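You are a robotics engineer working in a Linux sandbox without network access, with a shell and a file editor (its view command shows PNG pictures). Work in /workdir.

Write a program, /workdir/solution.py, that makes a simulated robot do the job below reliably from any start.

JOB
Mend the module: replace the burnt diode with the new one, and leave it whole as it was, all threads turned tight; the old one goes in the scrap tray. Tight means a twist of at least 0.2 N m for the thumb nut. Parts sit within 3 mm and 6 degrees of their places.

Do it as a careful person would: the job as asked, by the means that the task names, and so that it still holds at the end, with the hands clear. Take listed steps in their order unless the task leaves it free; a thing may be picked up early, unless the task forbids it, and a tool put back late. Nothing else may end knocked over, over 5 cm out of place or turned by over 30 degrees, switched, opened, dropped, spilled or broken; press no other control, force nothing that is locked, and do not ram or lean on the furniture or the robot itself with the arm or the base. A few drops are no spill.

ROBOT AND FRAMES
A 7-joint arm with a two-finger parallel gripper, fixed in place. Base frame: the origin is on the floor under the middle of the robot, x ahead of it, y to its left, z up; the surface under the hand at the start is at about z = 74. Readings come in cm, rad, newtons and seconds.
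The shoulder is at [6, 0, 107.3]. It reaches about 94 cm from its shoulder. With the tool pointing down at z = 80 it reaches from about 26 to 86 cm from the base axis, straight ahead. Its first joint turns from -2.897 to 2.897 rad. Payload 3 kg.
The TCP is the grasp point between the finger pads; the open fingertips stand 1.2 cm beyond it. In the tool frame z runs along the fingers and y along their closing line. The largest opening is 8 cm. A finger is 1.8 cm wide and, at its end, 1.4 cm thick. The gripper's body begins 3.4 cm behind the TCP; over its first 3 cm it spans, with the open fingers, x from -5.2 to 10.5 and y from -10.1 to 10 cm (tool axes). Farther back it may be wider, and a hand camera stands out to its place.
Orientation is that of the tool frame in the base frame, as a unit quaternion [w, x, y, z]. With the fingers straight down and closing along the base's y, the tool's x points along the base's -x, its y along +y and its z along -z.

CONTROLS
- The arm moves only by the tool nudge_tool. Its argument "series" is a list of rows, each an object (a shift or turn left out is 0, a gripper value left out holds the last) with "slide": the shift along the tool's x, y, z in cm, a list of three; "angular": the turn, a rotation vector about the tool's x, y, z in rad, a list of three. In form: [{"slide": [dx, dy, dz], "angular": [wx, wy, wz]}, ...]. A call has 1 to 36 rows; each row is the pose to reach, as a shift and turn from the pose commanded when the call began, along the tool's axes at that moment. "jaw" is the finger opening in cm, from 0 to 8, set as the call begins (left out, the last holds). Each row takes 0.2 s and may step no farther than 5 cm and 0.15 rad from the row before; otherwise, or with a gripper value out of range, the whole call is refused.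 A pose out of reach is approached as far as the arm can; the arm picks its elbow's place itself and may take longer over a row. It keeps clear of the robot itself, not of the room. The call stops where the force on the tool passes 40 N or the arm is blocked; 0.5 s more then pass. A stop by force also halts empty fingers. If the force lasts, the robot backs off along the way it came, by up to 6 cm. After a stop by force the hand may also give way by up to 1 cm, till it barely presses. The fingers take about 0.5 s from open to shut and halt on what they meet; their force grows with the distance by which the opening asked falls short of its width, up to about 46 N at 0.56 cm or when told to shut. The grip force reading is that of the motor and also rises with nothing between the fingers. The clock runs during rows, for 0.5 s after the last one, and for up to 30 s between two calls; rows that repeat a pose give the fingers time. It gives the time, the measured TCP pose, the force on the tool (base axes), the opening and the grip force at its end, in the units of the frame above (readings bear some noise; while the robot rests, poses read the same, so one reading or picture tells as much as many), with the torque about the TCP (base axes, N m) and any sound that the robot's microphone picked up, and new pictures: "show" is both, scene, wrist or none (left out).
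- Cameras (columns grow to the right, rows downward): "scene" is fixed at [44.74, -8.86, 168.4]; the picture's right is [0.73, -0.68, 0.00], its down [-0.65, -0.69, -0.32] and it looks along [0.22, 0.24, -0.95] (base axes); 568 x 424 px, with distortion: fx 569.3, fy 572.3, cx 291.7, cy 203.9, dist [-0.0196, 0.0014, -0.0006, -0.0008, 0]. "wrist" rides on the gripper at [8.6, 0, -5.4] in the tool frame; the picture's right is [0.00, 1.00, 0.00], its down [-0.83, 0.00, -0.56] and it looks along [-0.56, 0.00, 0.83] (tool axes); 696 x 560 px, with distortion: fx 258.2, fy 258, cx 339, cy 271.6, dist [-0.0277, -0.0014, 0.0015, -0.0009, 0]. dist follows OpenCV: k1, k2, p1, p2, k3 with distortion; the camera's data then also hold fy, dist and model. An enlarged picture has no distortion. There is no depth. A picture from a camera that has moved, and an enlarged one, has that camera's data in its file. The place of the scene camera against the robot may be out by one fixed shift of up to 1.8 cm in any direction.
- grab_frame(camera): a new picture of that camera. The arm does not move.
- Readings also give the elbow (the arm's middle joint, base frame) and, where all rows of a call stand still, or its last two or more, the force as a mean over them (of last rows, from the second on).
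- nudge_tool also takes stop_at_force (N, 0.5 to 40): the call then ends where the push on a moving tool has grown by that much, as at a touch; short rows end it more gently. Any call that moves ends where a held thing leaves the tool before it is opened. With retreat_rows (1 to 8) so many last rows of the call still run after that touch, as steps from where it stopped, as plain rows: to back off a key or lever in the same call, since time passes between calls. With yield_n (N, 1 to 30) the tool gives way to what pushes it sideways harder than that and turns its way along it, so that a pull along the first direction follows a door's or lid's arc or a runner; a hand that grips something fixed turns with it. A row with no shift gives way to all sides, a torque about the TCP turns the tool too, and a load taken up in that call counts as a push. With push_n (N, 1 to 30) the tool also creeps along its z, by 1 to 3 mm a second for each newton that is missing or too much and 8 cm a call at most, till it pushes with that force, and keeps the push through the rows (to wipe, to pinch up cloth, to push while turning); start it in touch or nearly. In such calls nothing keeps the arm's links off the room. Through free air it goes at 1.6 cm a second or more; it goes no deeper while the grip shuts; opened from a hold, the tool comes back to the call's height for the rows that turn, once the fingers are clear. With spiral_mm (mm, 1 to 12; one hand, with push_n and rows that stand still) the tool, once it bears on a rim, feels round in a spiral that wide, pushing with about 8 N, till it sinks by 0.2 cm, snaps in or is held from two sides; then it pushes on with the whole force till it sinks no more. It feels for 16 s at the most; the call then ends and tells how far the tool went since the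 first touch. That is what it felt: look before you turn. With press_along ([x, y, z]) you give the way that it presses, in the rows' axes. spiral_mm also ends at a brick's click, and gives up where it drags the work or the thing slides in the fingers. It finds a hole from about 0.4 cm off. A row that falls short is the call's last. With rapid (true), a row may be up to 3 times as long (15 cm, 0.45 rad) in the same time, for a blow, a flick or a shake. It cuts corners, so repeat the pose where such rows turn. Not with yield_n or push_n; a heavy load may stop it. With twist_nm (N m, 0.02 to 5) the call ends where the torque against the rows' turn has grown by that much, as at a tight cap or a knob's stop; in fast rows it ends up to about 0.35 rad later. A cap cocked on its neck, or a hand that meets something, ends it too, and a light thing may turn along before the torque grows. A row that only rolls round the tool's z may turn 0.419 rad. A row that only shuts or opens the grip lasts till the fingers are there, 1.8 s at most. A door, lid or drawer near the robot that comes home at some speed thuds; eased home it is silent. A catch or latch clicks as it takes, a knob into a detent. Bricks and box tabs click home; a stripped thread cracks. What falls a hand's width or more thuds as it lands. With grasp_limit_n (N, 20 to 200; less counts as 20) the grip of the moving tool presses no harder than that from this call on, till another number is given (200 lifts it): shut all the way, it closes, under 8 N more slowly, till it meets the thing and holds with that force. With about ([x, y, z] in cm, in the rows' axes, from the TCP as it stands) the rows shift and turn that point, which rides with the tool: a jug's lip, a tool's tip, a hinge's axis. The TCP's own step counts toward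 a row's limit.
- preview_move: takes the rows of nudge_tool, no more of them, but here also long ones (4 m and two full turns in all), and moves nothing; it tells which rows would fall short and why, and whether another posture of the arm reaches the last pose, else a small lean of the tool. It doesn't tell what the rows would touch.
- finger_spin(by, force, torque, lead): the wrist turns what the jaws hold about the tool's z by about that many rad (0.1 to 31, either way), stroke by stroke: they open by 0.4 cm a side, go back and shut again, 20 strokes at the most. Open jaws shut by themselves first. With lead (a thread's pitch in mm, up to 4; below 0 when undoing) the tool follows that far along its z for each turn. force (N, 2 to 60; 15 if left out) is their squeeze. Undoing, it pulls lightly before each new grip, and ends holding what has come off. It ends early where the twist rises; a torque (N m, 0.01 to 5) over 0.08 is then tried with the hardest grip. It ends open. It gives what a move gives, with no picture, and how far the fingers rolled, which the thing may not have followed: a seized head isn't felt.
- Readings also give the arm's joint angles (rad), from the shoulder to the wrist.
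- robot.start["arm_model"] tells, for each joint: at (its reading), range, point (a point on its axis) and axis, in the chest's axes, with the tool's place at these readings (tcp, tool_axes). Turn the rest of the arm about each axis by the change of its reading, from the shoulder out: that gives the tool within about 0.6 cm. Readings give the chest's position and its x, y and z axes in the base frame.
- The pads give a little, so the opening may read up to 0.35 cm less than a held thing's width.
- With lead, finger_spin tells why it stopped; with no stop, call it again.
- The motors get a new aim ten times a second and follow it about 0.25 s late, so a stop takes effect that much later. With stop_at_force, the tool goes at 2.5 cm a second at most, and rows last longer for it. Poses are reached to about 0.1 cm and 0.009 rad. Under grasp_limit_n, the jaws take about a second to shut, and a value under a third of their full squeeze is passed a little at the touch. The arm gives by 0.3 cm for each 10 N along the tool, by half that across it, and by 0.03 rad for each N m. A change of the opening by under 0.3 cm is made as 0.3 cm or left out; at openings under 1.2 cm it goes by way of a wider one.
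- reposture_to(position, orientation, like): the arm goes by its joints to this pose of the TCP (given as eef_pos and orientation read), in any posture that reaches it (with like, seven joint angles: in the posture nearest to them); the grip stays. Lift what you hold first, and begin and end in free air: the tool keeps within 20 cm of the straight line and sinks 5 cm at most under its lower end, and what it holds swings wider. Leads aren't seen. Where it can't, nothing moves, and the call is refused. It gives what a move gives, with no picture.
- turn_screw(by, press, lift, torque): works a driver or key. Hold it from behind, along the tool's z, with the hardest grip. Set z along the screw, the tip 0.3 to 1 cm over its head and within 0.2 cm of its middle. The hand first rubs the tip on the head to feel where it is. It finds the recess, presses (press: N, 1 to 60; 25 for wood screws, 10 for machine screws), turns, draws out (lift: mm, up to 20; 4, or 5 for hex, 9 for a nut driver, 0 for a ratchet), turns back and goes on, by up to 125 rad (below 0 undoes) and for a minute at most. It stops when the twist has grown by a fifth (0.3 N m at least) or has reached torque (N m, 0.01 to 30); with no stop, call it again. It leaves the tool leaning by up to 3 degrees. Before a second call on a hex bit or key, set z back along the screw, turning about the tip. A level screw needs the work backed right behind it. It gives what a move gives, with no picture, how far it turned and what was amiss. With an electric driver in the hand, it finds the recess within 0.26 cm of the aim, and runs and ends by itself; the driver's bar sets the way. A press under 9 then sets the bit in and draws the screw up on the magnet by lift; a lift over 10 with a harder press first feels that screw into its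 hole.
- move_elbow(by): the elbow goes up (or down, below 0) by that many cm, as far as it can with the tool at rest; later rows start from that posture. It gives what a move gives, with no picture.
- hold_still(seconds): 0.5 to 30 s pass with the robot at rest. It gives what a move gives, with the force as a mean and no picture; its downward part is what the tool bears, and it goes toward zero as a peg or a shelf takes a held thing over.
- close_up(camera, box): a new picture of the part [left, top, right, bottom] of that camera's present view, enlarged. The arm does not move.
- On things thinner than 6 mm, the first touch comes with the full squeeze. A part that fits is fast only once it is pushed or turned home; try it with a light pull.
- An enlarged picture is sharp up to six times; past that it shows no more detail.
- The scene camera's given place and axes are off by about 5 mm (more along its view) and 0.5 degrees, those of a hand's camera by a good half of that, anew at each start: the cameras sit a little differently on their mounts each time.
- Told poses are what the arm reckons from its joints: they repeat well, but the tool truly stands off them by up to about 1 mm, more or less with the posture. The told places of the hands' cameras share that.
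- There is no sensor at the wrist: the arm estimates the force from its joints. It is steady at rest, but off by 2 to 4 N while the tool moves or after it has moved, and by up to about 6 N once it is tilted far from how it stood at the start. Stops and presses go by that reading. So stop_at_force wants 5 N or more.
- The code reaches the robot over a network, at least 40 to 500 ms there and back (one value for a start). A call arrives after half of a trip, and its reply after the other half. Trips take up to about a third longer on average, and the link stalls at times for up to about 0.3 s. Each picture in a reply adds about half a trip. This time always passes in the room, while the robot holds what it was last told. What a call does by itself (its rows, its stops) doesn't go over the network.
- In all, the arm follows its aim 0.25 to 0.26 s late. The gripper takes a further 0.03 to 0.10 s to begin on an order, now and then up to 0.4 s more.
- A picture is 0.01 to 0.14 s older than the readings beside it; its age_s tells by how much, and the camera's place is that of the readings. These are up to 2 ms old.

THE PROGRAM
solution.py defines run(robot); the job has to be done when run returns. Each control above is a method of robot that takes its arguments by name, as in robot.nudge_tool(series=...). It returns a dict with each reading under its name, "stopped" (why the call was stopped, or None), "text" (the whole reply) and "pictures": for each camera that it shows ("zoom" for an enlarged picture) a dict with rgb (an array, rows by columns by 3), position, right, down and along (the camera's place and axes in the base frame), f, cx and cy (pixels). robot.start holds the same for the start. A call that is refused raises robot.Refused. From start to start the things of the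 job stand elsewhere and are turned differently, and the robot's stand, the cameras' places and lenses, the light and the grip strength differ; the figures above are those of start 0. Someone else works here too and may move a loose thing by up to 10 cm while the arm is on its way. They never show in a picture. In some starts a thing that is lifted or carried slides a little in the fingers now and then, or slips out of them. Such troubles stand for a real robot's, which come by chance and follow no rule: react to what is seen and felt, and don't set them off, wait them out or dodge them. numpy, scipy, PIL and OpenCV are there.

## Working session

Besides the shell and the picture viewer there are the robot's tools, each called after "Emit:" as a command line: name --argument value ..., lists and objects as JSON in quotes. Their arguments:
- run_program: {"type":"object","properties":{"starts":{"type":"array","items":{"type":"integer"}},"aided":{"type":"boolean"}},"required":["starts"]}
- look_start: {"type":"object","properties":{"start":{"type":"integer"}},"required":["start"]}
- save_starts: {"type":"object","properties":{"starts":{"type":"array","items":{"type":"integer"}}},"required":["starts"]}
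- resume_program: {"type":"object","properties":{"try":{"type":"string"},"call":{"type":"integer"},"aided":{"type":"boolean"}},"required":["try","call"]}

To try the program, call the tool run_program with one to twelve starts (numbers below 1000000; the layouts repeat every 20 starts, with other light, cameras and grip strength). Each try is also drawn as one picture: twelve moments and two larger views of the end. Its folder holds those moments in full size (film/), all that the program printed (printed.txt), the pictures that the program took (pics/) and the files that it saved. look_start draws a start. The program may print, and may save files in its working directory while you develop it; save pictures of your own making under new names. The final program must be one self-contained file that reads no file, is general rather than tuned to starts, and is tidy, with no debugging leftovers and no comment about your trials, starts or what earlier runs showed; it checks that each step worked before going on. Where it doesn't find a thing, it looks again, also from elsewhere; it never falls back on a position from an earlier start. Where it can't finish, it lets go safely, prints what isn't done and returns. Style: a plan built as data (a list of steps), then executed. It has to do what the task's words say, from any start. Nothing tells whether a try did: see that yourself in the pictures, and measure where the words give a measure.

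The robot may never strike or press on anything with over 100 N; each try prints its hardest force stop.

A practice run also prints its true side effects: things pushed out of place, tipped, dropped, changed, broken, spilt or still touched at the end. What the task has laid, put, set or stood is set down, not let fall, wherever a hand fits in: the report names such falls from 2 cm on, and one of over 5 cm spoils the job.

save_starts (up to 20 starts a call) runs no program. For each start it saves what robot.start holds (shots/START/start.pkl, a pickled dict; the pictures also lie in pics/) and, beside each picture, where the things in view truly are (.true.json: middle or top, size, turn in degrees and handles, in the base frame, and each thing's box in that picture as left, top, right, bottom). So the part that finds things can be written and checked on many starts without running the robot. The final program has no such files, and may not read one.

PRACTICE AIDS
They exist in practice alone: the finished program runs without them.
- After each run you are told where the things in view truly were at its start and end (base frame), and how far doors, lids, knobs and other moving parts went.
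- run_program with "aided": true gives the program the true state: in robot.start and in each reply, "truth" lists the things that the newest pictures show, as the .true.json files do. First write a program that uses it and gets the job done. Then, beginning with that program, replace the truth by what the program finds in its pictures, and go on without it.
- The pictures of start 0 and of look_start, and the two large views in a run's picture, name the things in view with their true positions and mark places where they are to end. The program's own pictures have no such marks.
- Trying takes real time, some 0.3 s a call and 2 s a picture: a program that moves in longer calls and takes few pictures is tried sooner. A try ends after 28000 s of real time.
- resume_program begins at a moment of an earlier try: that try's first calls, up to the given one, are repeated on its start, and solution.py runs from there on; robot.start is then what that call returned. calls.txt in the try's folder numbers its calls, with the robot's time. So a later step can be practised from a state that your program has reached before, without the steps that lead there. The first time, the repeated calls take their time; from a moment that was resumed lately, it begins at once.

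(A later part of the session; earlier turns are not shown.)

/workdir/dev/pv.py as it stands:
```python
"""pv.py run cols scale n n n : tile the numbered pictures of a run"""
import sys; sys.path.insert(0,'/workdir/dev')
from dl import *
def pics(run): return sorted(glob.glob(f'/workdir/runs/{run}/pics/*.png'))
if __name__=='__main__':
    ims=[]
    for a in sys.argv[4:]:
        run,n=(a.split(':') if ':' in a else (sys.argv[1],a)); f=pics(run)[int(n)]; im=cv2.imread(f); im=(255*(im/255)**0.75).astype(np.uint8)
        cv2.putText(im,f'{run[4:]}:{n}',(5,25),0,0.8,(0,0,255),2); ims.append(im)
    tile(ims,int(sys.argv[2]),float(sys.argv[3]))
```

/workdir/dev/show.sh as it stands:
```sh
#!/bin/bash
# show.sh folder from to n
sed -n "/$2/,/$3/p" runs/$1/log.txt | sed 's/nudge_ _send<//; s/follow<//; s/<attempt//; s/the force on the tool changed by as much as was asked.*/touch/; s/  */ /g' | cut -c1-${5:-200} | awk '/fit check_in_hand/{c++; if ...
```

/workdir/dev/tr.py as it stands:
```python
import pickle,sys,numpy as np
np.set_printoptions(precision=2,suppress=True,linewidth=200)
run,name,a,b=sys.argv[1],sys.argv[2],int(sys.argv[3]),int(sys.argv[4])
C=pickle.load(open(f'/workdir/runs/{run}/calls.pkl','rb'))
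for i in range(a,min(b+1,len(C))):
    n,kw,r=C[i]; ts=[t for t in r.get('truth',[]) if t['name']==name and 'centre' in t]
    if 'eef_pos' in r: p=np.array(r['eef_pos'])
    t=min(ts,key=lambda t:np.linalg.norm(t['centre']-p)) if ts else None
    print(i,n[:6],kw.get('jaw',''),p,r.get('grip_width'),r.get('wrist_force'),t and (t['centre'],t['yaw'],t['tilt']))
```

```bash
cd /workdir && dev/show.sh 016_start39 ">>>> plug in" "no grip" 120 230 | grep -v colours | tail -n +6 | head -45; echo; dev/show.sh 016_start48 ">>>> plug in" "no grip" 220 230 | grep -v colours | tail -n +6 | grep -E "put|set_jaw|fit" | head -40
```

```text
[ 378.6 #142] fit fit_simplest<_fit_loose<check pic [38] share 1.00 change [-0.02 -0.01 0. 0. 0. 0.79] 0.0s
[ 378.6 #142] fit fit_simplest<_fit_loose<check pic [38] share 1.00 change [-0.02 -0.01 0. 0.07 0. 0.83] 0.0s
[ 378.6 #142] put new diode check<pick<bring [ 15.58 80.38 74. 0. 0. 153.57] err [-0.02 0.08 0.05] yaw 0.6 tilt 0
[ 380.9 #143] travel 2 {'jaw': np.float64(2.94)} [15.52 80.1 80.75] F [0.4, 1.0, 0.5] w 2.9 0.1 q7 -1.059
[ 384.5 #144] feel 13 {'stop_at_force': 6.0} [15.5 80.07 76.76] F [-0.1, 0.9, 0.8] w 2.9 0.1 q7 -1.07
[ 386.0 #145] set_jaw<seize 2 {'jaw': 0} [15.52 80.07 76.78] F [-0.3, 0.6, 0.9] w 1.12 44.1 q7 -1.07
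[ 386.0 #145] put new diode seize<pick<bring hand [ 15.58 80.36 74. -2.12 -7.74 153.39] err [-0.08 0.04 -0.06] yaw 0.6 tilt 5
[ 388.4 #146] move 7 {} [15.51 80.07 78.81] F [-0.3, 0.3, -0.8] w 1.1 44.1 q7 -1.063
[ 391.6 #147] travel 11 {} [12.62 65.02 79.81] F [-0.1, 1.6, 0.7] w 1.1 44.1 q7 -0.586
[ 391.6 #148] fit fit_simplest<check_in_hand<hover pic [39] share 0.98 change [-0.01 0. 0.02 -0. 0.33 0.04] 0.0s
[ 391.6 #148] fit fit_simplest<check_in_hand<hover pic [39] share 0.96 change [-0.03 -0. 0.04 -0. 0.35 0.36] 0.0s
[ 391.6 #148] fit fit_simplest<check_in_hand<hover pic [39] share 0.97 change [-0.04 -0.02 0.04 0. 0.37 1.19] 0.0s
[ 391.6 #148] put new diode check_in_hand<hover<pivot hand [ 12.57 65.07 76.99 -0.54 0.36 133.25] err [-0.04 0.08 -0.06] yaw 0.2 tilt 1
[ 393.7 #149] move 2 {} [12.64 65.13 79.82] F [-0.8, 0.5, -0.1] w 1.1 43.5 q7 -0.59
[ 397.4 #150] feel 15 {'stop_at_force': 6.0} [12.68 65.13 76.81] F [-0.3, 0.0, 1.2] w 1.1 43.6 q7 -0.578 stopped in row 14: touch
[ 397.4 #150] put new diode pivot<bring<seat [ 12.57 65.15 74. 0. 0. 133.17] err [-0.13 0.05 -0.05] yaw 0.2 tilt 1
[ 399.0 #151] set_jaw<pivot 2 {'jaw': 1.65} [12.64 65.05 76.82] F [-1.1, 0.5, 0.6] w 1.6 0.1 q7 -0.578
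[ 400.7 #152] move 4 {} [12.55 65.18 76.78] F [0.5, 0.8, -1.0] w 1.6 0.0 q7 -0.541
[ 402.3 #153] set_jaw<seize 2 {'jaw': 0} [12.56 65.17 76.76] F [0.4, 0.7, -1.1] w 1.1 43.8 q7 -0.541
[ 402.3 #153] put new diode seize<pivot<bring hand [ 12.57 65.15 74. 0. 0.15 133.33] err [-0.03 0.05 -0.05] yaw 0.3 tilt 0
[ 404.6 #154] move 7 {} [12.6 65.13 78.79] F [0.6, 0.2, -1.6] w 1.1 43.9 q7 -0.55
[ 406.6 #155] travel 5 {} [13.61 61.96 79.76] F [0.2, 1.0, -0.3] w 1.1 44.5 q7 -0.557
[ 406.6 #156] fit fit_simplest<check_in_hand<hover pic [40] share 0.94 change [-0.07 0.02 0.14 -0. 1.18 0.11] 0.0s
[ 406.6 #156] fit fit_simplest<check_in_hand<hover pic [40] share 0.99 change [-0.11 0.03 0.18 0. 1.21 -0.36] 0.0s
[ 406.6 #156] fit fit_simplest<check_in_hand<hover pic [40] share 0.99 change [-0.11 0.04 0.18 0. 1.19 -0.49] 0.0s
[ 406.6 #156] put new diode check_in_hand<hover<pivot hand [ 13.59 61.94 76.86 -1.37 0.74 133.22] err [-0.03 0.07 0.01] yaw 0.2 tilt 0
[ 408.8 #157] move 2 {} [13.61 61.94 79.75] F [-0.1, -0.8, -0.6] w 1.1 44.3 q7 -0.564
[ 412.1 #158] feel 15 {'stop_at_force': 6.0} [13.61 61.94 76.87] F [-0.2, 0.3, 1.8] w 1.1 44.0 q7 -0.545 stopped in row 12: touch
[ 412.1 #158] put new diode pivot<bring<seat [ 13.53 61.94 74. 0. 0. 133.17] err [-0.07 0.04 -0.05] yaw 0.2 tilt 1
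[ 413.6 #159] set_jaw<pivot 2 {'jaw': 1.65} [13.61 61.94 76.87] F [-0.2, 0.4, 1.5] w 1.6 0.1 q7 -0.545
[ 415.0 #160] move 2 {} [13.5 61.97 76.78] F [-0.2, 0.6, 2.0] w 1.6 0.0 q7 -0.539
[ 416.5 #161] set_jaw<seize 2 {'jaw': 0} [13.52 61.98 76.79] F [-0.4, 0.6, 2.0] w 1.1 43.6 q7 -0.539
[ 416.5 #161] put new diode seize<pivot<bring hand [ 13.53 61.96 74. 0.29 0. 133.33] err [-0.06 0.06 -0.05] yaw 0.3 tilt 0
[ 418.9 #162] move 7 {} [13.55 61.97 78.78] F [0.5, -0.6, -0.4] w 1.1 44.1 q7 -0.552
[ 420.7 #163] travel 4 {} [13.55 61.98 79.78] F [0.6, -0.1, -2.0] w 1.1 43.7 q7 -0.557
[ 420.7 #164] fit fit_simplest<check_in_hand<hover pic [41] share 0.99 change [-0.06 0. 0.02 0. 1.41 0. ] 0.0s
[ 420.7 #164] fit fit_simplest<check_in_hand<hover pic [41] share 0.99 change [-0.08 0. 0.03 0. 1.48 -0.02] 0.0s
[ 420.7 #164] fit fit_simplest<check_in_hand<hover pic [41] share 0.99 change [-0.08 0. 0.03 0. 1.49 -0.03] 0.0s
[ 420.7 #164] put new diode check_in_hand<hover<pivot hand [ 13.55 61.97 76.97 -1.35 0.71 133.32] err [-0.06 0.09 0.02] yaw 0.3 tilt 0
[ 422.8 #165] move 2 {} [13.57 61.95 79.78] F [0.9, -0.8, -1.2] w 1.1 44.1 q7 -0.564
[ 426.2 #166] feel 15 {'stop_at_force': 6.0} [13.61 61.9 76.8 ] F [-0.4, 0.1, 1.0] w 1.1 43.8 q7 -0.545 stopped in row 12: touch
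[ 426.2 #166] put new diode pivot<bring<seat [ 13.53 61.94 74. 0. 0. 133.17] err [-0.07 0.04 -0.05] yaw 0.2 tilt 1
[ 427.6 #167] set_jaw<pivot 2 {'jaw': 1.65} [13.61 61.9 76.8 ] F [-0.4, 0.1, 0.6] w 1.6 0.1 q7 -0.545
[ 428.9 #168] move 2 {} [13.48 61.95 76.78] F [0.0, 0.1, -0.6] w 1.6 0.1 q7 -0.538
[ 430.5 #169] set_jaw<seize 2 {'jaw': 0} [13.49 61.95 76.79] F [0.0, 0.1, -0.7] w 1.1 43.5 q7 -0.538

[ 358.0 #152] fit fit_simplest<_fit_loose<check pic [45] share 0.96 change [0.05 0.02 0. 0. 0. 1.07] 0.0s
[ 358.0 #152] fit fit_simplest<_fit_loose<check pic [45] share 0.95 change [ 0.05 0.01 0. -0.22 -0. 0.92] 0.1s
[ 358.0 #152] put new diode check<pick<bring [ 37.55 68.66 74. 0. 0. 133.83] err [-0.05 -0.04 0.05] yaw -0.2 tilt 0
[ 366.0 #156] set_jaw<seize 2 {'jaw': 0} [37.51 68.71 76.81] F [0.2, 0.3, 2.3] w 1.1 37.9 q7 -0.958
[ 366.0 #156] put new diode seize<pick<bring hand [ 37.55 68.67 74. 0. 0. 133.84] err [-0.05 -0.03 -0.05] yaw -0.2 tilt 0
[ 371.7 #159] fit fit_simplest<check_in_hand<hover pic [46] share 0.91 change [-0.06 0.01 0.03 0. 1.25 0.02] 0.0s
[ 371.7 #159] fit fit_simplest<check_in_hand<hover pic [46] share 0.91 change [-0.07 0.01 0.04 -0. 1.3 -0.05] 0.0s
[ 371.7 #159] fit fit_simplest<check_in_hand<hover pic [46] share 0.92 change [-0.07 0.01 0.04 0. 1.31 -0.09] 0.0s
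[ 371.7 #159] put new diode check_in_hand<hover<pivot hand [ 21.5 56.83 77.54 -1.12 0.82 128.54] err [-0.01 -0.05 -0.01] yaw 0.5 tilt 0
[ 376.6 #161] put new diode pivot<bring<seat [ 21.57 56.76 74.6 0. 0. 128.33] err [-0.03 -0.04 -0.05] yaw 0.3 tilt 1
[ 377.7 #162] set_jaw<pivot 2 {'jaw': 1.65} [21.54 56.8 77.38] F [0.0, 0.4, 1.9] w 1.61 0.2 q7 -0.527
[ 380.1 #164] set_jaw<seize 2 {'jaw': 0} [21.57 56.8 77.38] F [-0.8, 0.6, 1.0] w 1.1 37.6 q7 -0.518
[ 380.1 #164] put new diode seize<pivot<bring hand [ 21.6 56.78 74.6 -0.14 -0.28 128.05] err [-0.01 -0.02 -0.05] yaw 1.0 tilt 1
[ 384.2 #167] fit fit_simplest<check_in_hand<hover pic [47] share 0.54 change [0.02 0.01 0.07 0. 0.76 0.06] 0.0s
[ 384.2 #167] fit fit_simplest<check_in_hand<hover pic [47] share 0.97 change [ 0.01 0.09 0.07 -0. 0.83 0.83] 0.0s
[ 384.2 #167] fit fit_simplest<check_in_hand<hover pic [47] share 0.97 change [0.02 0.1 0.07 0. 0.85 0.97] 0.0s
[ 384.2 #167] put new diode check_in_hand<hover<pivot hand [ 18.01 53.95 77.5 -1.07 0.17 127.22] err [-0. 0.06 -0.05] yaw -0.8 tilt 1
[ 389.1 #169] put new diode pivot<bring<seat [ 18.04 53.97 74.6 0. 0. 128.33] err [-0.06 -0.13 -0.05] yaw -0.7 tilt 1
[ 390.4 #170] set_jaw<pivot 2 {'jaw': 1.65} [18.06 54.08 77.39] F [0.4, 1.5, 0.8] w 1.61 0.1 q7 -0.468
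[ 392.7 #172] set_jaw<seize 2 {'jaw': 0} [18.05 53.98 77.39] F [-0.1, 0.2, 1.0] w 1.1 38.2 q7 -0.447
[ 392.7 #172] put new diode seize<pivot<bring hand [ 18.06 53.99 74.6 -0.14 -0.29 128.3 ] err [ 0.06 -0.02 -0.05] yaw 0.3 tilt 2
[ 396.2 #175] fit fit_simplest<check_in_hand<hover pic [48] share 0.88 change [-0.08 0.02 0.06 -0. 1.2 0.06] 0.0s
[ 396.2 #175] fit fit_simplest<check_in_hand<hover pic [48] share 0.89 change [-0.1 0.03 0.08 0. 1.36 -0.23] 0.0s
[ 396.2 #175] fit fit_simplest<check_in_hand<hover pic [48] share 0.87 change [-0.1 0.03 0.08 -0. 1.36 -0.52] 0.0s
[ 396.2 #175] put new diode check_in_hand<hover<pivot hand [ 17.98 54.01 77.47 -1.49 0.37 128.24] err [-0.04 0.03 -0.08] yaw 0.2 tilt 2
[ 401.1 #177] put new diode pivot<bring<seat [ 18.04 53.97 74.6 0. 0. 128.33] err [-0.06 -0.03 -0.05] yaw 0.3 tilt 2
[ 402.2 #178] set_jaw<pivot 2 {'jaw': 1.65} [18.12 53.92 77.39] F [-0.4, 0.9, 1.6] w 1.61 0.1 q7 -0.464
[ 404.6 #180] set_jaw<seize 2 {'jaw': 0} [18.02 53.9 77.37] F [-0.2, 0.9, 1.2] w 1.1 37.9 q7 -0.45
[ 404.6 #180] put new diode seize<pivot<bring hand [ 17.99 53.94 74.6 0.14 -0.14 128.3 ] err [-0.01 0.04 -0.05] yaw -0.7 tilt 0
[ 408.3 #183] fit fit_simplest<check_in_hand<hover pic [49] share 0.92 change [ 0.04 0. 0.04 -0. 1.32 -0.05] 0.0s
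[ 408.3 #183] fit fit_simplest<check_in_hand<hover pic [49] share 0.93 change [ 0.04 0. 0.04 -0. 1.38 -0.26] 0.0s
[ 408.3 #183] fit fit_simplest<check_in_hand<hover pic [49] share 0.93 change [ 0.04 0.01 0.04 -0. 1.38 -0.63] 0.0s
[ 408.3 #183] put new diode check_in_hand<hover<pivot hand [ 18.11 53.93 77.51 -1.33 0.57 128.34] err [-0. 0.05 -0.04] yaw -0.7 tilt 0
[ 413.2 #185] put new diode pivot<bring<seat [ 18.04 53.97 74.6 0. 0. 128.33] err [-0.06 0.07 -0.05] yaw -0.7 tilt 1
[ 414.3 #186] set_jaw<pivot 2 {'jaw': 1.65} [18.07 53.93 77.35] F [-0.1, 0.8, 2.2] w 1.61 0.0 q7 -0.463
[ 416.7 #188] set_jaw<seize 2 {'jaw': 0} [18.06 53.94 77.36] F [0.4, 1.4, 1.7] w 1.1 38.5 q7 -0.456
[ 416.7 #188] put new diode seize<pivot<bring hand [ 18.04 53.96 74.6 -0.14 0.14 128.2 ] err [ 0.04 -0.04 -0.05] yaw 0.2 tilt 1
[ 420.4 #191] fit fit_simplest<check_in_hand<hover pic [50] share 0.93 change [-0.02 0.02 0.08 -0. 1.18 0.2 ] 0.0s
[ 420.4 #191] fit fit_simplest<check_in_hand<hover pic [50] share 0.97 change [-0.03 0.02 0.09 -0. 1.24 0.65] 0.0s
[ 420.4 #191] fit fit_simplest<check_in_hand<hover pic [50] share 0.98 change [-0.03 0.02 0.09 -0. 1.25 0.73] 0.0s
```

```bash
cd /workdir && dev/show.sh 016_start32 ">>>> take off the heat" "Not done" 120 250 | grep -v "colours" | cut -c1-250 | head -64
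```

```text
[ 253.6 #104] >>>> take off the heat sink
[ 257.4 #105] travel 15 {'jaw': 8.0} [61.85 24.83 86. ] F [1.5, -1.9, -1.0] w 7.94 0.2 q7 -0.946
[ 257.4 #106] fit inspect<pick<put_aside pic [27] share 0.81 change [ 0.01 0.01 0. 0. 0. -0.02] 0.1s
[ 257.4 #106] put module inspect<pick<put_aside [ 61.83 24.79 74. -0. -0. -90.86] err [-0.07 -0.01 0.05] yaw 0.1 tilt 0
[ 259.2 #107] travel 5 {'jaw': np.float64(4.3)} [61.84 24.82 83.16] F [-0.2, 0.3, -2.3] w 4.25 0.0 q7 -0.927
[ 260.2 #108] move 2 {} [61.85 24.82 83.17] F [-0.1, 0.3, -2.2] w 4.25 0.0 q7 -0.927
[ 263.4 #109] feel 13 {'stop_at_force': 6.0} [61.83 24.83 79.16] F [0.8, -1.2, -1.3] w 4.25 0.1 q7 -0.902
[ 264.6 #110] set_jaw<seize 2 {'jaw': 0} [61.83 24.83 79.17] F [0.5, -1.3, -1.3] w 2.93 37.1 q7 -0.901
[ 264.6 #110] put heat sink seize<pick<put_aside hand [ 61.84 24.79 77.8 0.13 -0.26 -90.97] err [ 0.03 -0.01 0. ] yaw 0.0 tilt 1
[ 267.1 #111] move 10 {} [61.82 24.78 82.8 ] F [0.2, 1.2, -2.4] w 2.93 36.8 q7 -0.925
[ 270.2 #112] travel 16 {} [57.26 7.43 79.58] F [-0.7, 0.3, -1.4] w 0.0 28.7 q7 -0.182 stopped in row 11: the held thing left the tool; the commanded pose is now the measured one
[ 270.2 #112] >>>> trouble: it slipped out of the fingers
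[ 270.2 #112] put heat sink recover<carry_out [ 57.23 7.41 78.21 0. -0.32 -156.68] err [-0.67 -3.09 2.21] yaw -13.7 tilt 2
[ 271.3 #113] set_jaw<let_go 2 {'jaw': 1.3} [57.3 7.45 79.58] F [-0.4, -0.2, -2.0] w 1.3 0.0 q7 -0.182
[ 273.5 #114] move 8 {} [57.22 7.41 83.56] F [1.2, 0.8, -1.9] w 1.3 0.1 q7 -0.199
[ 276.8 #115] travel 13 {'jaw': 8.0} [57.21 7.41 92.06] F [0.8, 0.5, -0.2] w 7.94 0.1 q7 0.511
[ 276.8 #117] fit fit_simplest<_fit_loose<_recognise pic [29] share 0.56 change [ 0.05 0.67 0. 0. 0. -1.17] 0.1s
[ 276.8 #118] fit fit_simplest<_fit_loose<_recognise pic [30] share 0.23 change [ 0.5 -0.32 0. 0. 0. 3.83] 0.1s
[ 280.3 #119] travel 11 {'jaw': 8.0} [77.97 11.9 86.83] F [1.1, -1.4, -0.4] w 7.94 0.1 q7 0.609
[ 283.9 #121] travel 14 {'jaw': 8.0} [78.01 11.91 86.82] F [-0.5, 0.9, -1.6] w 7.94 0.0 q7 -0.77
[ 288.3 #123] travel 18 {'jaw': 8.0} [44.45 -6.76 83.57] F [0.5, -0.4, -1.0] w 7.94 0.1 q7 -3.074
[ 291.6 #125] travel 13 {'jaw': 8.0} [ 41.98 -16.37 83.58] F [0.4, 1.0, -0.4] w 7.94 0.1 q7 -2.066
[ 295.1 #127] travel 13 {'jaw': 8.0} [57.17 7.47 92.01] F [-0.6, -0.4, -1.2] w 7.94 0.0 q7 -1.052
[ 295.1 #129] fit fit_simplest<_fit_loose<_recognise pic [36] share 0.40 change [-0.17 -0.17 0. 0. 0. -3.62] 0.1s
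[ 299.3 #130] travel 16 {'jaw': 8.0} [78.15 11.85 86.76] F [0.3, -1.8, -1.9] w 7.94 0.0 q7 0.717
[ 302.9 #132] travel 14 {'jaw': 8.0} [78.13 11.81 86.87] F [-1.9, 1.1, -0.5] w 7.94 0.0 q7 -0.66
[ 308.4 #135] travel 22 {'jaw': 8.0} [27.5 32.16 90.83] F [0.0, -1.2, -1.2] w 7.94 0.0 q7 -2.37
[ 310.6 #136] travel 8 {'jaw': 8.0} [13.04 37.98 92. ] F [1.2, 1.1, -0.6] w 7.94 0.1 q7 -2.763
[ 310.6 #138] fit fit_simplest<_fit_loose<_recognise pic [41] share 0.13 change [ 0.84 -0.13 0. 0. 0. 1.46] 0.1s
[ 310.6 #139] fit fit_simplest<_fit_loose<_recognise pic [42] share 0.31 change [ 0.31 -0.06 0. 0. 0. -0.32] 0.1s
[ 310.6 #140] fit fit_simplest<_fit_loose<_recognise pic [43] share 0.13 change [-0.15 -1.27 0. 0. 0. -8.07] 0.1s
[ 313.6 #141] travel 25 {'jaw': 8.0} [ 2.16 27.33 90. ] F [0.5, 0.1, -0.4] w 7.94 0.0 q7 -2.81
[ 313.6 #141] >>>> trouble: the arm was held up on its way
[ 314.5 #142] set_jaw<let_go 2 {'jaw': 8} [ 2.17 27.34 90. ] F [0.6, 0.3, -0.5] w 7.94 0.1 q7 -2.81
[ 316.7 #143] move 8 {} [ 2.16 27.34 94. ] F [0.5, -0.3, -0.5] w 7.94 0.1 q7 -2.838
[ 318.1 #144] travel 22 {'jaw': 8.0} [ 5.44 26.2 93.91] F [-1.1, 1.2, -2.2] w 7.94 0.1 q7 -2.55
[ 318.1 #144] >>>> trouble: the arm was held up on its way
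[ 319.1 #145] set_jaw<let_go 2 {'jaw': 8} [ 5.43 26.17 93.89] F [-0.7, 0.8, -2.2] w 7.94 0.0 q7 -2.548
[ 321.3 #146] move 8 {} [ 5.34 26.18 97.89] F [1.7, 0.9, -1.2] w 7.94 0.1 q7 -2.562
[ 326.3 #147] travel 22 {'jaw': 8.0} [34.02 15.78 94.61] F [0.7, 1.6, -2.7] w 7.94 0.0 q7 -0.681
[ 330.7 #148] travel 19 {'jaw': 8.0} [57.12 7.32 92.02] F [-0.3, -2.4, -2.3] w 7.94 0.1 q7 1.018
[ 330.7 #150] fit fit_simplest<_fit_loose<_recognise pic [45] share 0.56 change [-0.04 0.59 0. 0. 0. -3.35] 0.1s
[ 330.7 #151] fit fit_simplest<_fit_loose<_recognise pic [46] share 0.24 change [ 0.19 -0.12 0. 0. 0. 1.84] 0.1s
[ 334.2 #152] travel 11 {'jaw': 8.0} [78. 11.84 86.77] F [0.0, -2.7, 0.4] w 7.94 0.0 q7 0.993
[ 337.7 #154] travel 14 {'jaw': 8.0} [78.08 11.88 86.82] F [0.0, -0.8, 0.3] w 7.94 0.0 q7 -0.456
[ 342.2 #156] travel 18 {'jaw': 8.0} [44.1 -7.46 83.69] F [-0.6, -0.2, -1.1] w 7.94 0.1 q7 -2.349
[ 345.2 #158] travel 13 {'jaw': 8.0} [ 41.84 -15.46 83.74] F [0.3, 0.1, -1.7] w 7.94 0.0 q7 -1.379 hardest press of base, trunk or arm so far: 33 N stopped in row 12: the arm was blocked (hand on something outside); the commanded pose is now the meas
[ 345.2 #158] >>>> trouble: the arm was held up on its way
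[ 346.2 #159] set_jaw<let_go 2 {'jaw': 8} [ 41.84 -15.46 83.73] F [0.4, 0.1, -1.6] w 7.94 0.0 q7 -1.379 hardest press of base, trunk or arm so far: 33 N
[ 347.4 #160] move 8 {} [ 41.79 -15.6 84.42] F [0.4, 1.3, -1.6] w 7.94 0.0 q7 -1.389 hardest press of base, trunk or arm so far: 33 N stopped in row 4: the arm was blocked; the commanded pose is now the measured one
[ 347.4 #160] >>>> trouble: the arm was held up
[ 348.4 #161] set_jaw<let_go 2 {'jaw': 8} [ 41.79 -15.59 84.41] F [0.4, 1.3, -1.6] w 7.94 0.1 q7 -1.389 hardest press of base, trunk or arm so far: 33 N
[ 350.6 #162] move 8 {} [ 41.77 -15.57 88.31] F [-0.9, 0.9, -2.8] w 7.94 0.0 q7 -1.445 hardest press of base, trunk or arm so far: 33 N
[ 350.6 #162] >>>> Not done: take off the heat sink; look at the diodes; put the burnt diode in the scrap tray; plug in the new diode; put the heat sink back; put the lid back; screw the second thumb nut on tight; screw the first thumb nut on tight
```

```bash
cd /workdir && grep -n -B8 -A14 "turned in the fingers" runs/016_start24/log.txt | sed 's/nudge_ _send<//; s/follow<//; s/  */ /g' | cut -c1-230 | head -44; echo; grep -n -B5 -A3 "40 N\|passes\|passed" runs/016_start35/log.txt | sed 's/nudge_ _send<//; s/follow<//; s/  */ /g' | cut -c1-260 | head -20;  grep -n -B7 -A1 "slipped" runs/016_start25/log.txt | sed 's/nudge_ _send<//; s/follow<//; s/  */ /g' | cut -c1-260
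```

```text
76-[ 296.9 #51] set_jaw<seize 2 {'jaw': 0} [32.76 61.72 83.11] F [-0.6, -0.6, -1.3] w 2.46 43.9 q7 -3.349
77-[ 296.9 #51] put first nut seize<unscrew<take_off_nut hand [32.75 61.73 81.58 0.65 0.16 15.6 ] err [-0.04 0.03 1.13] yaw 162.6 tilt 0
78-[ 299.1 #52] move 7 {} [32.78 61.74 85.1 ] F [0.4, -0.2, -2.0] w 2.46 44.2 q7 -3.36
79-[ 304.1 #53] travel 21 {} [29.67 63.95 82.22] F [-0.7, -0.9, -1.1] w 2.46 43.8 q7 -0.757
80-[ 308.9 #54] travel 20 {} [26.97 65.97 79.13] F [-0.1, -0.4, -0.8] w 2.46 44.0 q7 1.525
81-[ 308.9 #55] fit fit_simplest<check_in_hand<hover pic [20] share 0.32 change [ 0.02 0. 0.01 0. 0.1 -0. ] 0.0s
82-[ 308.9 #55] fit fit_simplest<check_in_hand<hover pic [20] share 0.33 change [ 0.08 0.01 -0.03 0. 0.41 -0. ] 0.0s
83-[ 308.9 #55] fit fit_simplest<check_in_hand<hover pic [20] share 0.42 change [ 0.3 0.1 0.24 -0. -9.99 -0. ] 0.0s
84:[ 308.9 #55] >>>> trouble: the first nut has turned in the fingers
85-[ 311.6 #56] move 7 {} [26.96 65.99 81.13] F [-1.0, 0.1, -1.2] w 2.46 44.2 q7 1.527
86-[ 316.4 #57] travel 20 {} [41.58 46.72 79.04] F [-0.3, 0.4, -1.0] w 2.46 43.5 q7 -0.663
87-[ 316.4 #58] fit fit_simplest<check_in_hand<hover pic [21] share 0.22 change [-0.06 0. -0.03 -0. 0.73 0. ] 0.0s
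88-[ 316.4 #58] fit fit_simplest<check_in_hand<hover pic [21] share 0.39 change [ 0.35 -0.01 0.09 -0. -2.84 0. ] 0.0s
89-[ 316.4 #58] fit fit_simplest<check_in_hand<hover pic [21] share 0.51 change [ 0.71 -0.01 -0.25 0. -20.23 0. ] 0.0s
90-[ 316.4 #58] put first nut check_in_hand<hover<set_down hand [ 41.69 46.29 77.81 -4.04 28.96 -163.72] err [ 0.16 -0.66 1.32] yaw 162.0 tilt 0
91-[ 318.4 #59] travel 4 {} [42.46 48.37 79.41] F [-0.5, -1.2, 0.3] w 2.46 44.2 q7 -0.731
92-[ 318.4 #60] fit fit_simplest<check_in_hand<hover pic [22] share 0.49 change [ 0.01 0. 0.06 0. -0.13 0. ] 0.0s
93-[ 318.4 #60] fit fit_simplest<check_in_hand<hover pic [22] share 0.46 change [-0.01 0.01 0.08 0. 0.02 0. ] 0.0s
94-[ 318.4 #60] fit fit_simplest<check_in_hand<hover pic [22] share 0.47 change [-0.01 0.01 0.08 0. -0. 0. ] 0.0s
95:[ 318.4 #60] >>>> trouble: the first nut has turned in the fingers
96-[ 321.3 #61] travel 8 {} [40.34 48.37 82.2 ] F [-1.4, -0.3, -0.6] w 2.46 44.3 q7 -0.716
97-[ 324.9 #62] feel 19 {'stop_at_force': 6.0} [40.27 48.47 77.16] F [-2.1, -0.5, 0.3] w 2.46 44.0 q7 -0.681 stopped in row 14: the force on the tool changed by as much as was asked; the commanded pose now lies on the r
98-[ 326.1 #63] feel 8 {'stop_at_force': 6.0} [40.31 48.4 77.17] F [-1.7, -0.7, 0.4] w 2.46 43.4 q7 -0.681 stopped in row 2: the force on the tool changed by as much as was asked; the commanded pose now lies on the ro
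99-[ 326.1 #63] put first nut recover<attempt<carry_out [ 40.4 48.09 75.9 -4.78 37.07 -161.97] err [ 0.18 -0.73 1.18] yaw 162.2 tilt 0
100-[ 327.4 #64] set_jaw<let_go 2 {'jaw': 3.76} [40.3 48.41 77.17] F [-1.7, -0.3, -0.2] w 3.78 0.0 q7 -0.681
101-[ 329.9 #65] move 8 {} [40.33 48.41 81.18] F [-1.2, -0.6, -1.5] w 3.78 0.0 q7 -0.703
102-[ 334.1 #66] travel 17 {'jaw': 8.0} [40.48 47.76 91.97] F [-1.6, -1.1, -0.4] w 7.95 0.0 q7 0.559
103-[ 334.1 #68] colours _recognise<find<locate [24] 0.68 [ 40.31 48.68 74.6 0. 0. -27.9 ]
104-[ 334.1 #68] fit fit_simplest<_fit_loose<_recognise pic [24] share 0.75 change [-0.03 -0.06 0. 0. 0. -0. ] 0.0s
105-[ 334.1 #68] colours _recognise<find<locate [24] 0.81 [ 40.93 48.06 75.92 32.27 -108.45 -108.45]
106-[ 334.1 #68] fit fit_simplest<_fit_loose<_recognise pic [24] share 0.20 change [-0.15 -0.57 0. -0. 0. 0.22] 0.0s
107-[ 337.5 #69] travel 8 {'jaw': 8.0} [40.31 48.6 84.32] F [-0.8, -0.5, -0.1] w 7.95 0.1 q7 0.689
108-[ 341.4 #71] travel 14 {'jaw': 8.0} [40.28 48.61 84.31] F [-0.7, -0.1, -0.4] w 7.95 0.1 q7 -0.648
109-[ 341.4 #72] colours _recognise<_identify<find [25, 26] 0.71 [40.26 48.61 74.6 0. 0. 90.56]

389-[ 669.2 #279] stroke<run_down 13 {'jaw': 2.3} [33.2 60.88 80.65] F [-1.8, -1.6, -0.6] w 2.6 21.8 q7 1.534
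390-[ 672.7 #280] stroke<run_down 13 {'jaw': 3.92} [33.18 60.95 80.75] F [-1.9, 0.6, -0.1] w 3.89 0.0 q7 -2.621
391-[ 676.1 #281] stroke<run_down 13 {'jaw': 2.3} [33.17 60.9 80.59] F [-2.0, 0.8, 0.4] w 2.65 22.5 q7 1.522
392-[ 679.6 #282] stroke<run_down 13 {'jaw': 3.92} [33.19 60.94 80.6 ] F [-1.2, 0.3, 1.2] w 3.93 0.1 q7 -2.623
393-[ 683.3 #283] stroke<run_down 13 {'jaw': 2.3} [33.23 60.86 80.59] F [0.6, -0.3, -0.6] w 2.53 20.3 q7 1.539
394:[ 684.2 #284] stroke<run_down 13 {'jaw': 3.92} [33.24 60.81 80.59] F [-1.5, -1.2, -0.7] w 3.15 0.0 q7 1.538 stopped in row 1: the force on the tool passed its limit at 40 N (the readings are from after the stop); the c
395-[ 689.1 #285] move 21 {} [33.48 60.87 80.85] F [-0.8, -1.4, 0.2] w 3.04 0.1 q7 -0.944
396-[ 692.7 #286] move 15 {} [33.52 61.04 81.11] F [-3.9, 3.3, -0.5] w 3.06 1.8 q7 -2.616
397-[ 696.2 #287] stroke<run_down 13 {'jaw': 2.3} [33.66 60.98 80.97] F [-1.6, 1.0, 0.0] w 2.53 20.6 q7 1.522
359-[ 514.3 #228] put second nut check<pick<bring [ 46.13 52.41 74.6 -0. -0. -123.55] err [-0.07 0.21 0.05] yaw 174.4 tilt 0
360-[ 516.0 #229] travel 2 {'jaw': np.float64(3.92)} [46.08 52.4 80.22] F [1.3, 1.7, 1.9] w 3.88 0.1 q7 -1.206
361-[ 517.2 #230] move 2 {} [46.09 52.39 80.21] F [1.5, 1.7, 2.2] w 3.88 0.0 q7 -1.206
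362-[ 520.5 #231] feel 13 {'stop_at_force': 6.0} [46.16 52.41 76.23] F [0.7, 0.8, 1.0] w 3.88 0.1 q7 -1.189
363-[ 521.8 #232] set_jaw<seize 2 {'jaw': 0} [46.17 52.43 76.22] F [2.5, 0.5, 1.9] w 2.59 50.4 q7 -1.201
364-[ 521.8 #232] put second nut seize<pick<bring hand [ 46.15 52.44 74.6 -0.3 -0.1 -123.24] err [-0.05 0.14 0.05] yaw 174.8 tilt 0
365-[ 523.9 #233] move 7 {} [46.17 52.41 78.25] F [0.5, -0.5, 0.0] w 0.0 38.2 q7 -1.211 stopped in row 7: the held thing left the tool; the commanded pose is now the measured one
366:[ 523.9 #233] >>>> trouble: it slipped out of the fingers
367-[ 523.9 #233] put second nut recover<attempt<carry_out [ 46.15 52.42 76.63 -0.3 -0.1 -123.24] err [-0.05 0.32 2.08] yaw 167.8 tilt 0
```

```bash
cd /workdir && python dev/pv.py 016_start32 3 0.62 28 29 35 36 016_start24:20 016_start24:21 && python dev/tr.py 016_start24 "thumb nut" 46 58; sed -n 66,76p runs/016_start24/log.txt | sed 's/nudge_ _send<//; s/follow<//; s/  */ /g' | cut -c1-330
```

```text
46 nudge_ 2.3 [32.88 61.96 81.55] 2.63 [-3.1, -2.0, 0.0] ([32.9, 62.0, 80.7], -105.0, 0)
47 nudge_ 3.92 [32.89 61.98 81.51] 3.92 [-1.3, -0.5, 0.0] ([32.9, 62.0, 80.7], -105.0, 0)
48 finger  [32.82 61.88 81.86] 4.09 [-0.7, -0.4, -1.2] ([32.8, 61.9, 80.7], -161.0, 0)
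49 finger  [32.83 61.77 82.3 ] 3.98 [-1.7, -1.0, -1.2] ([32.8, 61.8, 80.7], -160.0, 0)
50 finger  [32.77 61.72 83.13] 2.49 [-0.6, -0.6, -1.2] ([32.8, 61.7, 81.3], -147.0, 0)
51 nudge_ 0 [32.76 61.72 83.11] 2.46 [-0.6, -0.6, -1.3] ([32.8, 61.7, 81.2], -147.0, 0)
52 nudge_  [32.78 61.74 85.1 ] 2.46 [0.4, -0.2, -2.0] ([32.8, 61.7, 83.2], -147.0, 0)
53 nudge_  [29.67 63.95 82.22] 2.46 [-0.7, -0.9, -1.1] ([29.7, 63.9, 80.4], 55.0, 1)
54 nudge_  [26.97 65.97 79.13] 2.46 [-0.1, -0.4, -0.8] ([27.0, 65.9, 77.2], -88.0, 1)
55 close_  [26.97 65.97 79.13] None None ([27.0, 65.9, 77.3], -88.0, 1)
56 nudge_  [26.96 65.99 81.13] 2.46 [-1.0, 0.1, -1.2] ([27.0, 66.0, 79.2], -88.0, 1)
57 nudge_  [41.58 46.72 79.04] 2.46 [-0.3, 0.4, -1.0] ([41.6, 46.7, 77.2], 32.0, 0)
58 close_  [41.58 46.72 79.04] None None ([41.6, 46.7, 77.2], 32.0, 0)
[ 91.0 #41] stroke<unscrew 13 {'jaw': 3.92} [32.97 62.01 81.33] F [-0.2, -0.8, -1.4] w 3.95 0.1 q7 1.314
[ 94.5 #42] stroke<unscrew 13 {'jaw': 2.3} [32.86 61.95 81.38] F [-3.4, -0.9, -1.1] w 2.55 12.9 q7 -2.793
[ 98.0 #43] stroke<unscrew 13 {'jaw': 3.92} [32.91 62.07 81.38] F [-0.6, 0.8, 0.0] w 3.95 0.0 q7 1.302
[ 101.6 #44] stroke<unscrew 13 {'jaw': 2.3} [32.88 62.02 81.48] F [-2.0, -0.5, -0.7] w 2.55 13.6 q7 -2.796
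[ 105.2 #45] stroke<unscrew 13 {'jaw': 3.92} [33. 62.01 81.48] F [-0.6, -0.2, -1.7] w 3.95 0.1 q7 1.304
[ 108.8 #46] stroke<unscrew 13 {'jaw': 2.3} [32.88 61.96 81.55] F [-3.1, -2.0, 0.0] w 2.63 17.9 q7 -2.791
[ 112.3 #47] stroke<unscrew 13 {'jaw': 3.92} [32.89 61.98 81.51] F [-1.3, -0.5, 0.0] w 3.92 0.0 q7 1.306
[ 176.2 #48] finger spin_fingers<unscrew<take_off_nut 0 {'by': -15, 'force': 30, 'lead': -1.0} [32.82 61.88 81.86] F [-0.7, -0.4, -1.2] w 4.09 0.1 q7 -3.243 fingers rolled: -14.678 strokes: 8
[ 243.5 #49] finger spin_fingers<unscrew<take_off_nut 0 {'by': -15, 'force': 30, 'lead': -1.0} [32.83 61.77 82.3 ] F [-1.7, -1.0, -1.2] w 3.98 0.1 q7 -3.368 fingers rolled: -12.758 strokes: 6
[ 295.8 #50] finger spin_fingers<unscrew<take_off_nut 0 {'by': -15, 'force': 30, 'lead': -1.0} [32.77 61.72 83.13] F [-0.6, -0.6, -1.2] w 2.49 27.3 q7 -3.349 fingers rolled: -9.442 strokes: 5 stopped: it has come off its thread and is still held
[ 296.9 #51] set_jaw<seize 2 {'jaw': 0} [32.76 61.72 83.11] F [-0.6, -0.6, -1.3] w 2.46 43.9 q7 -3.349
```

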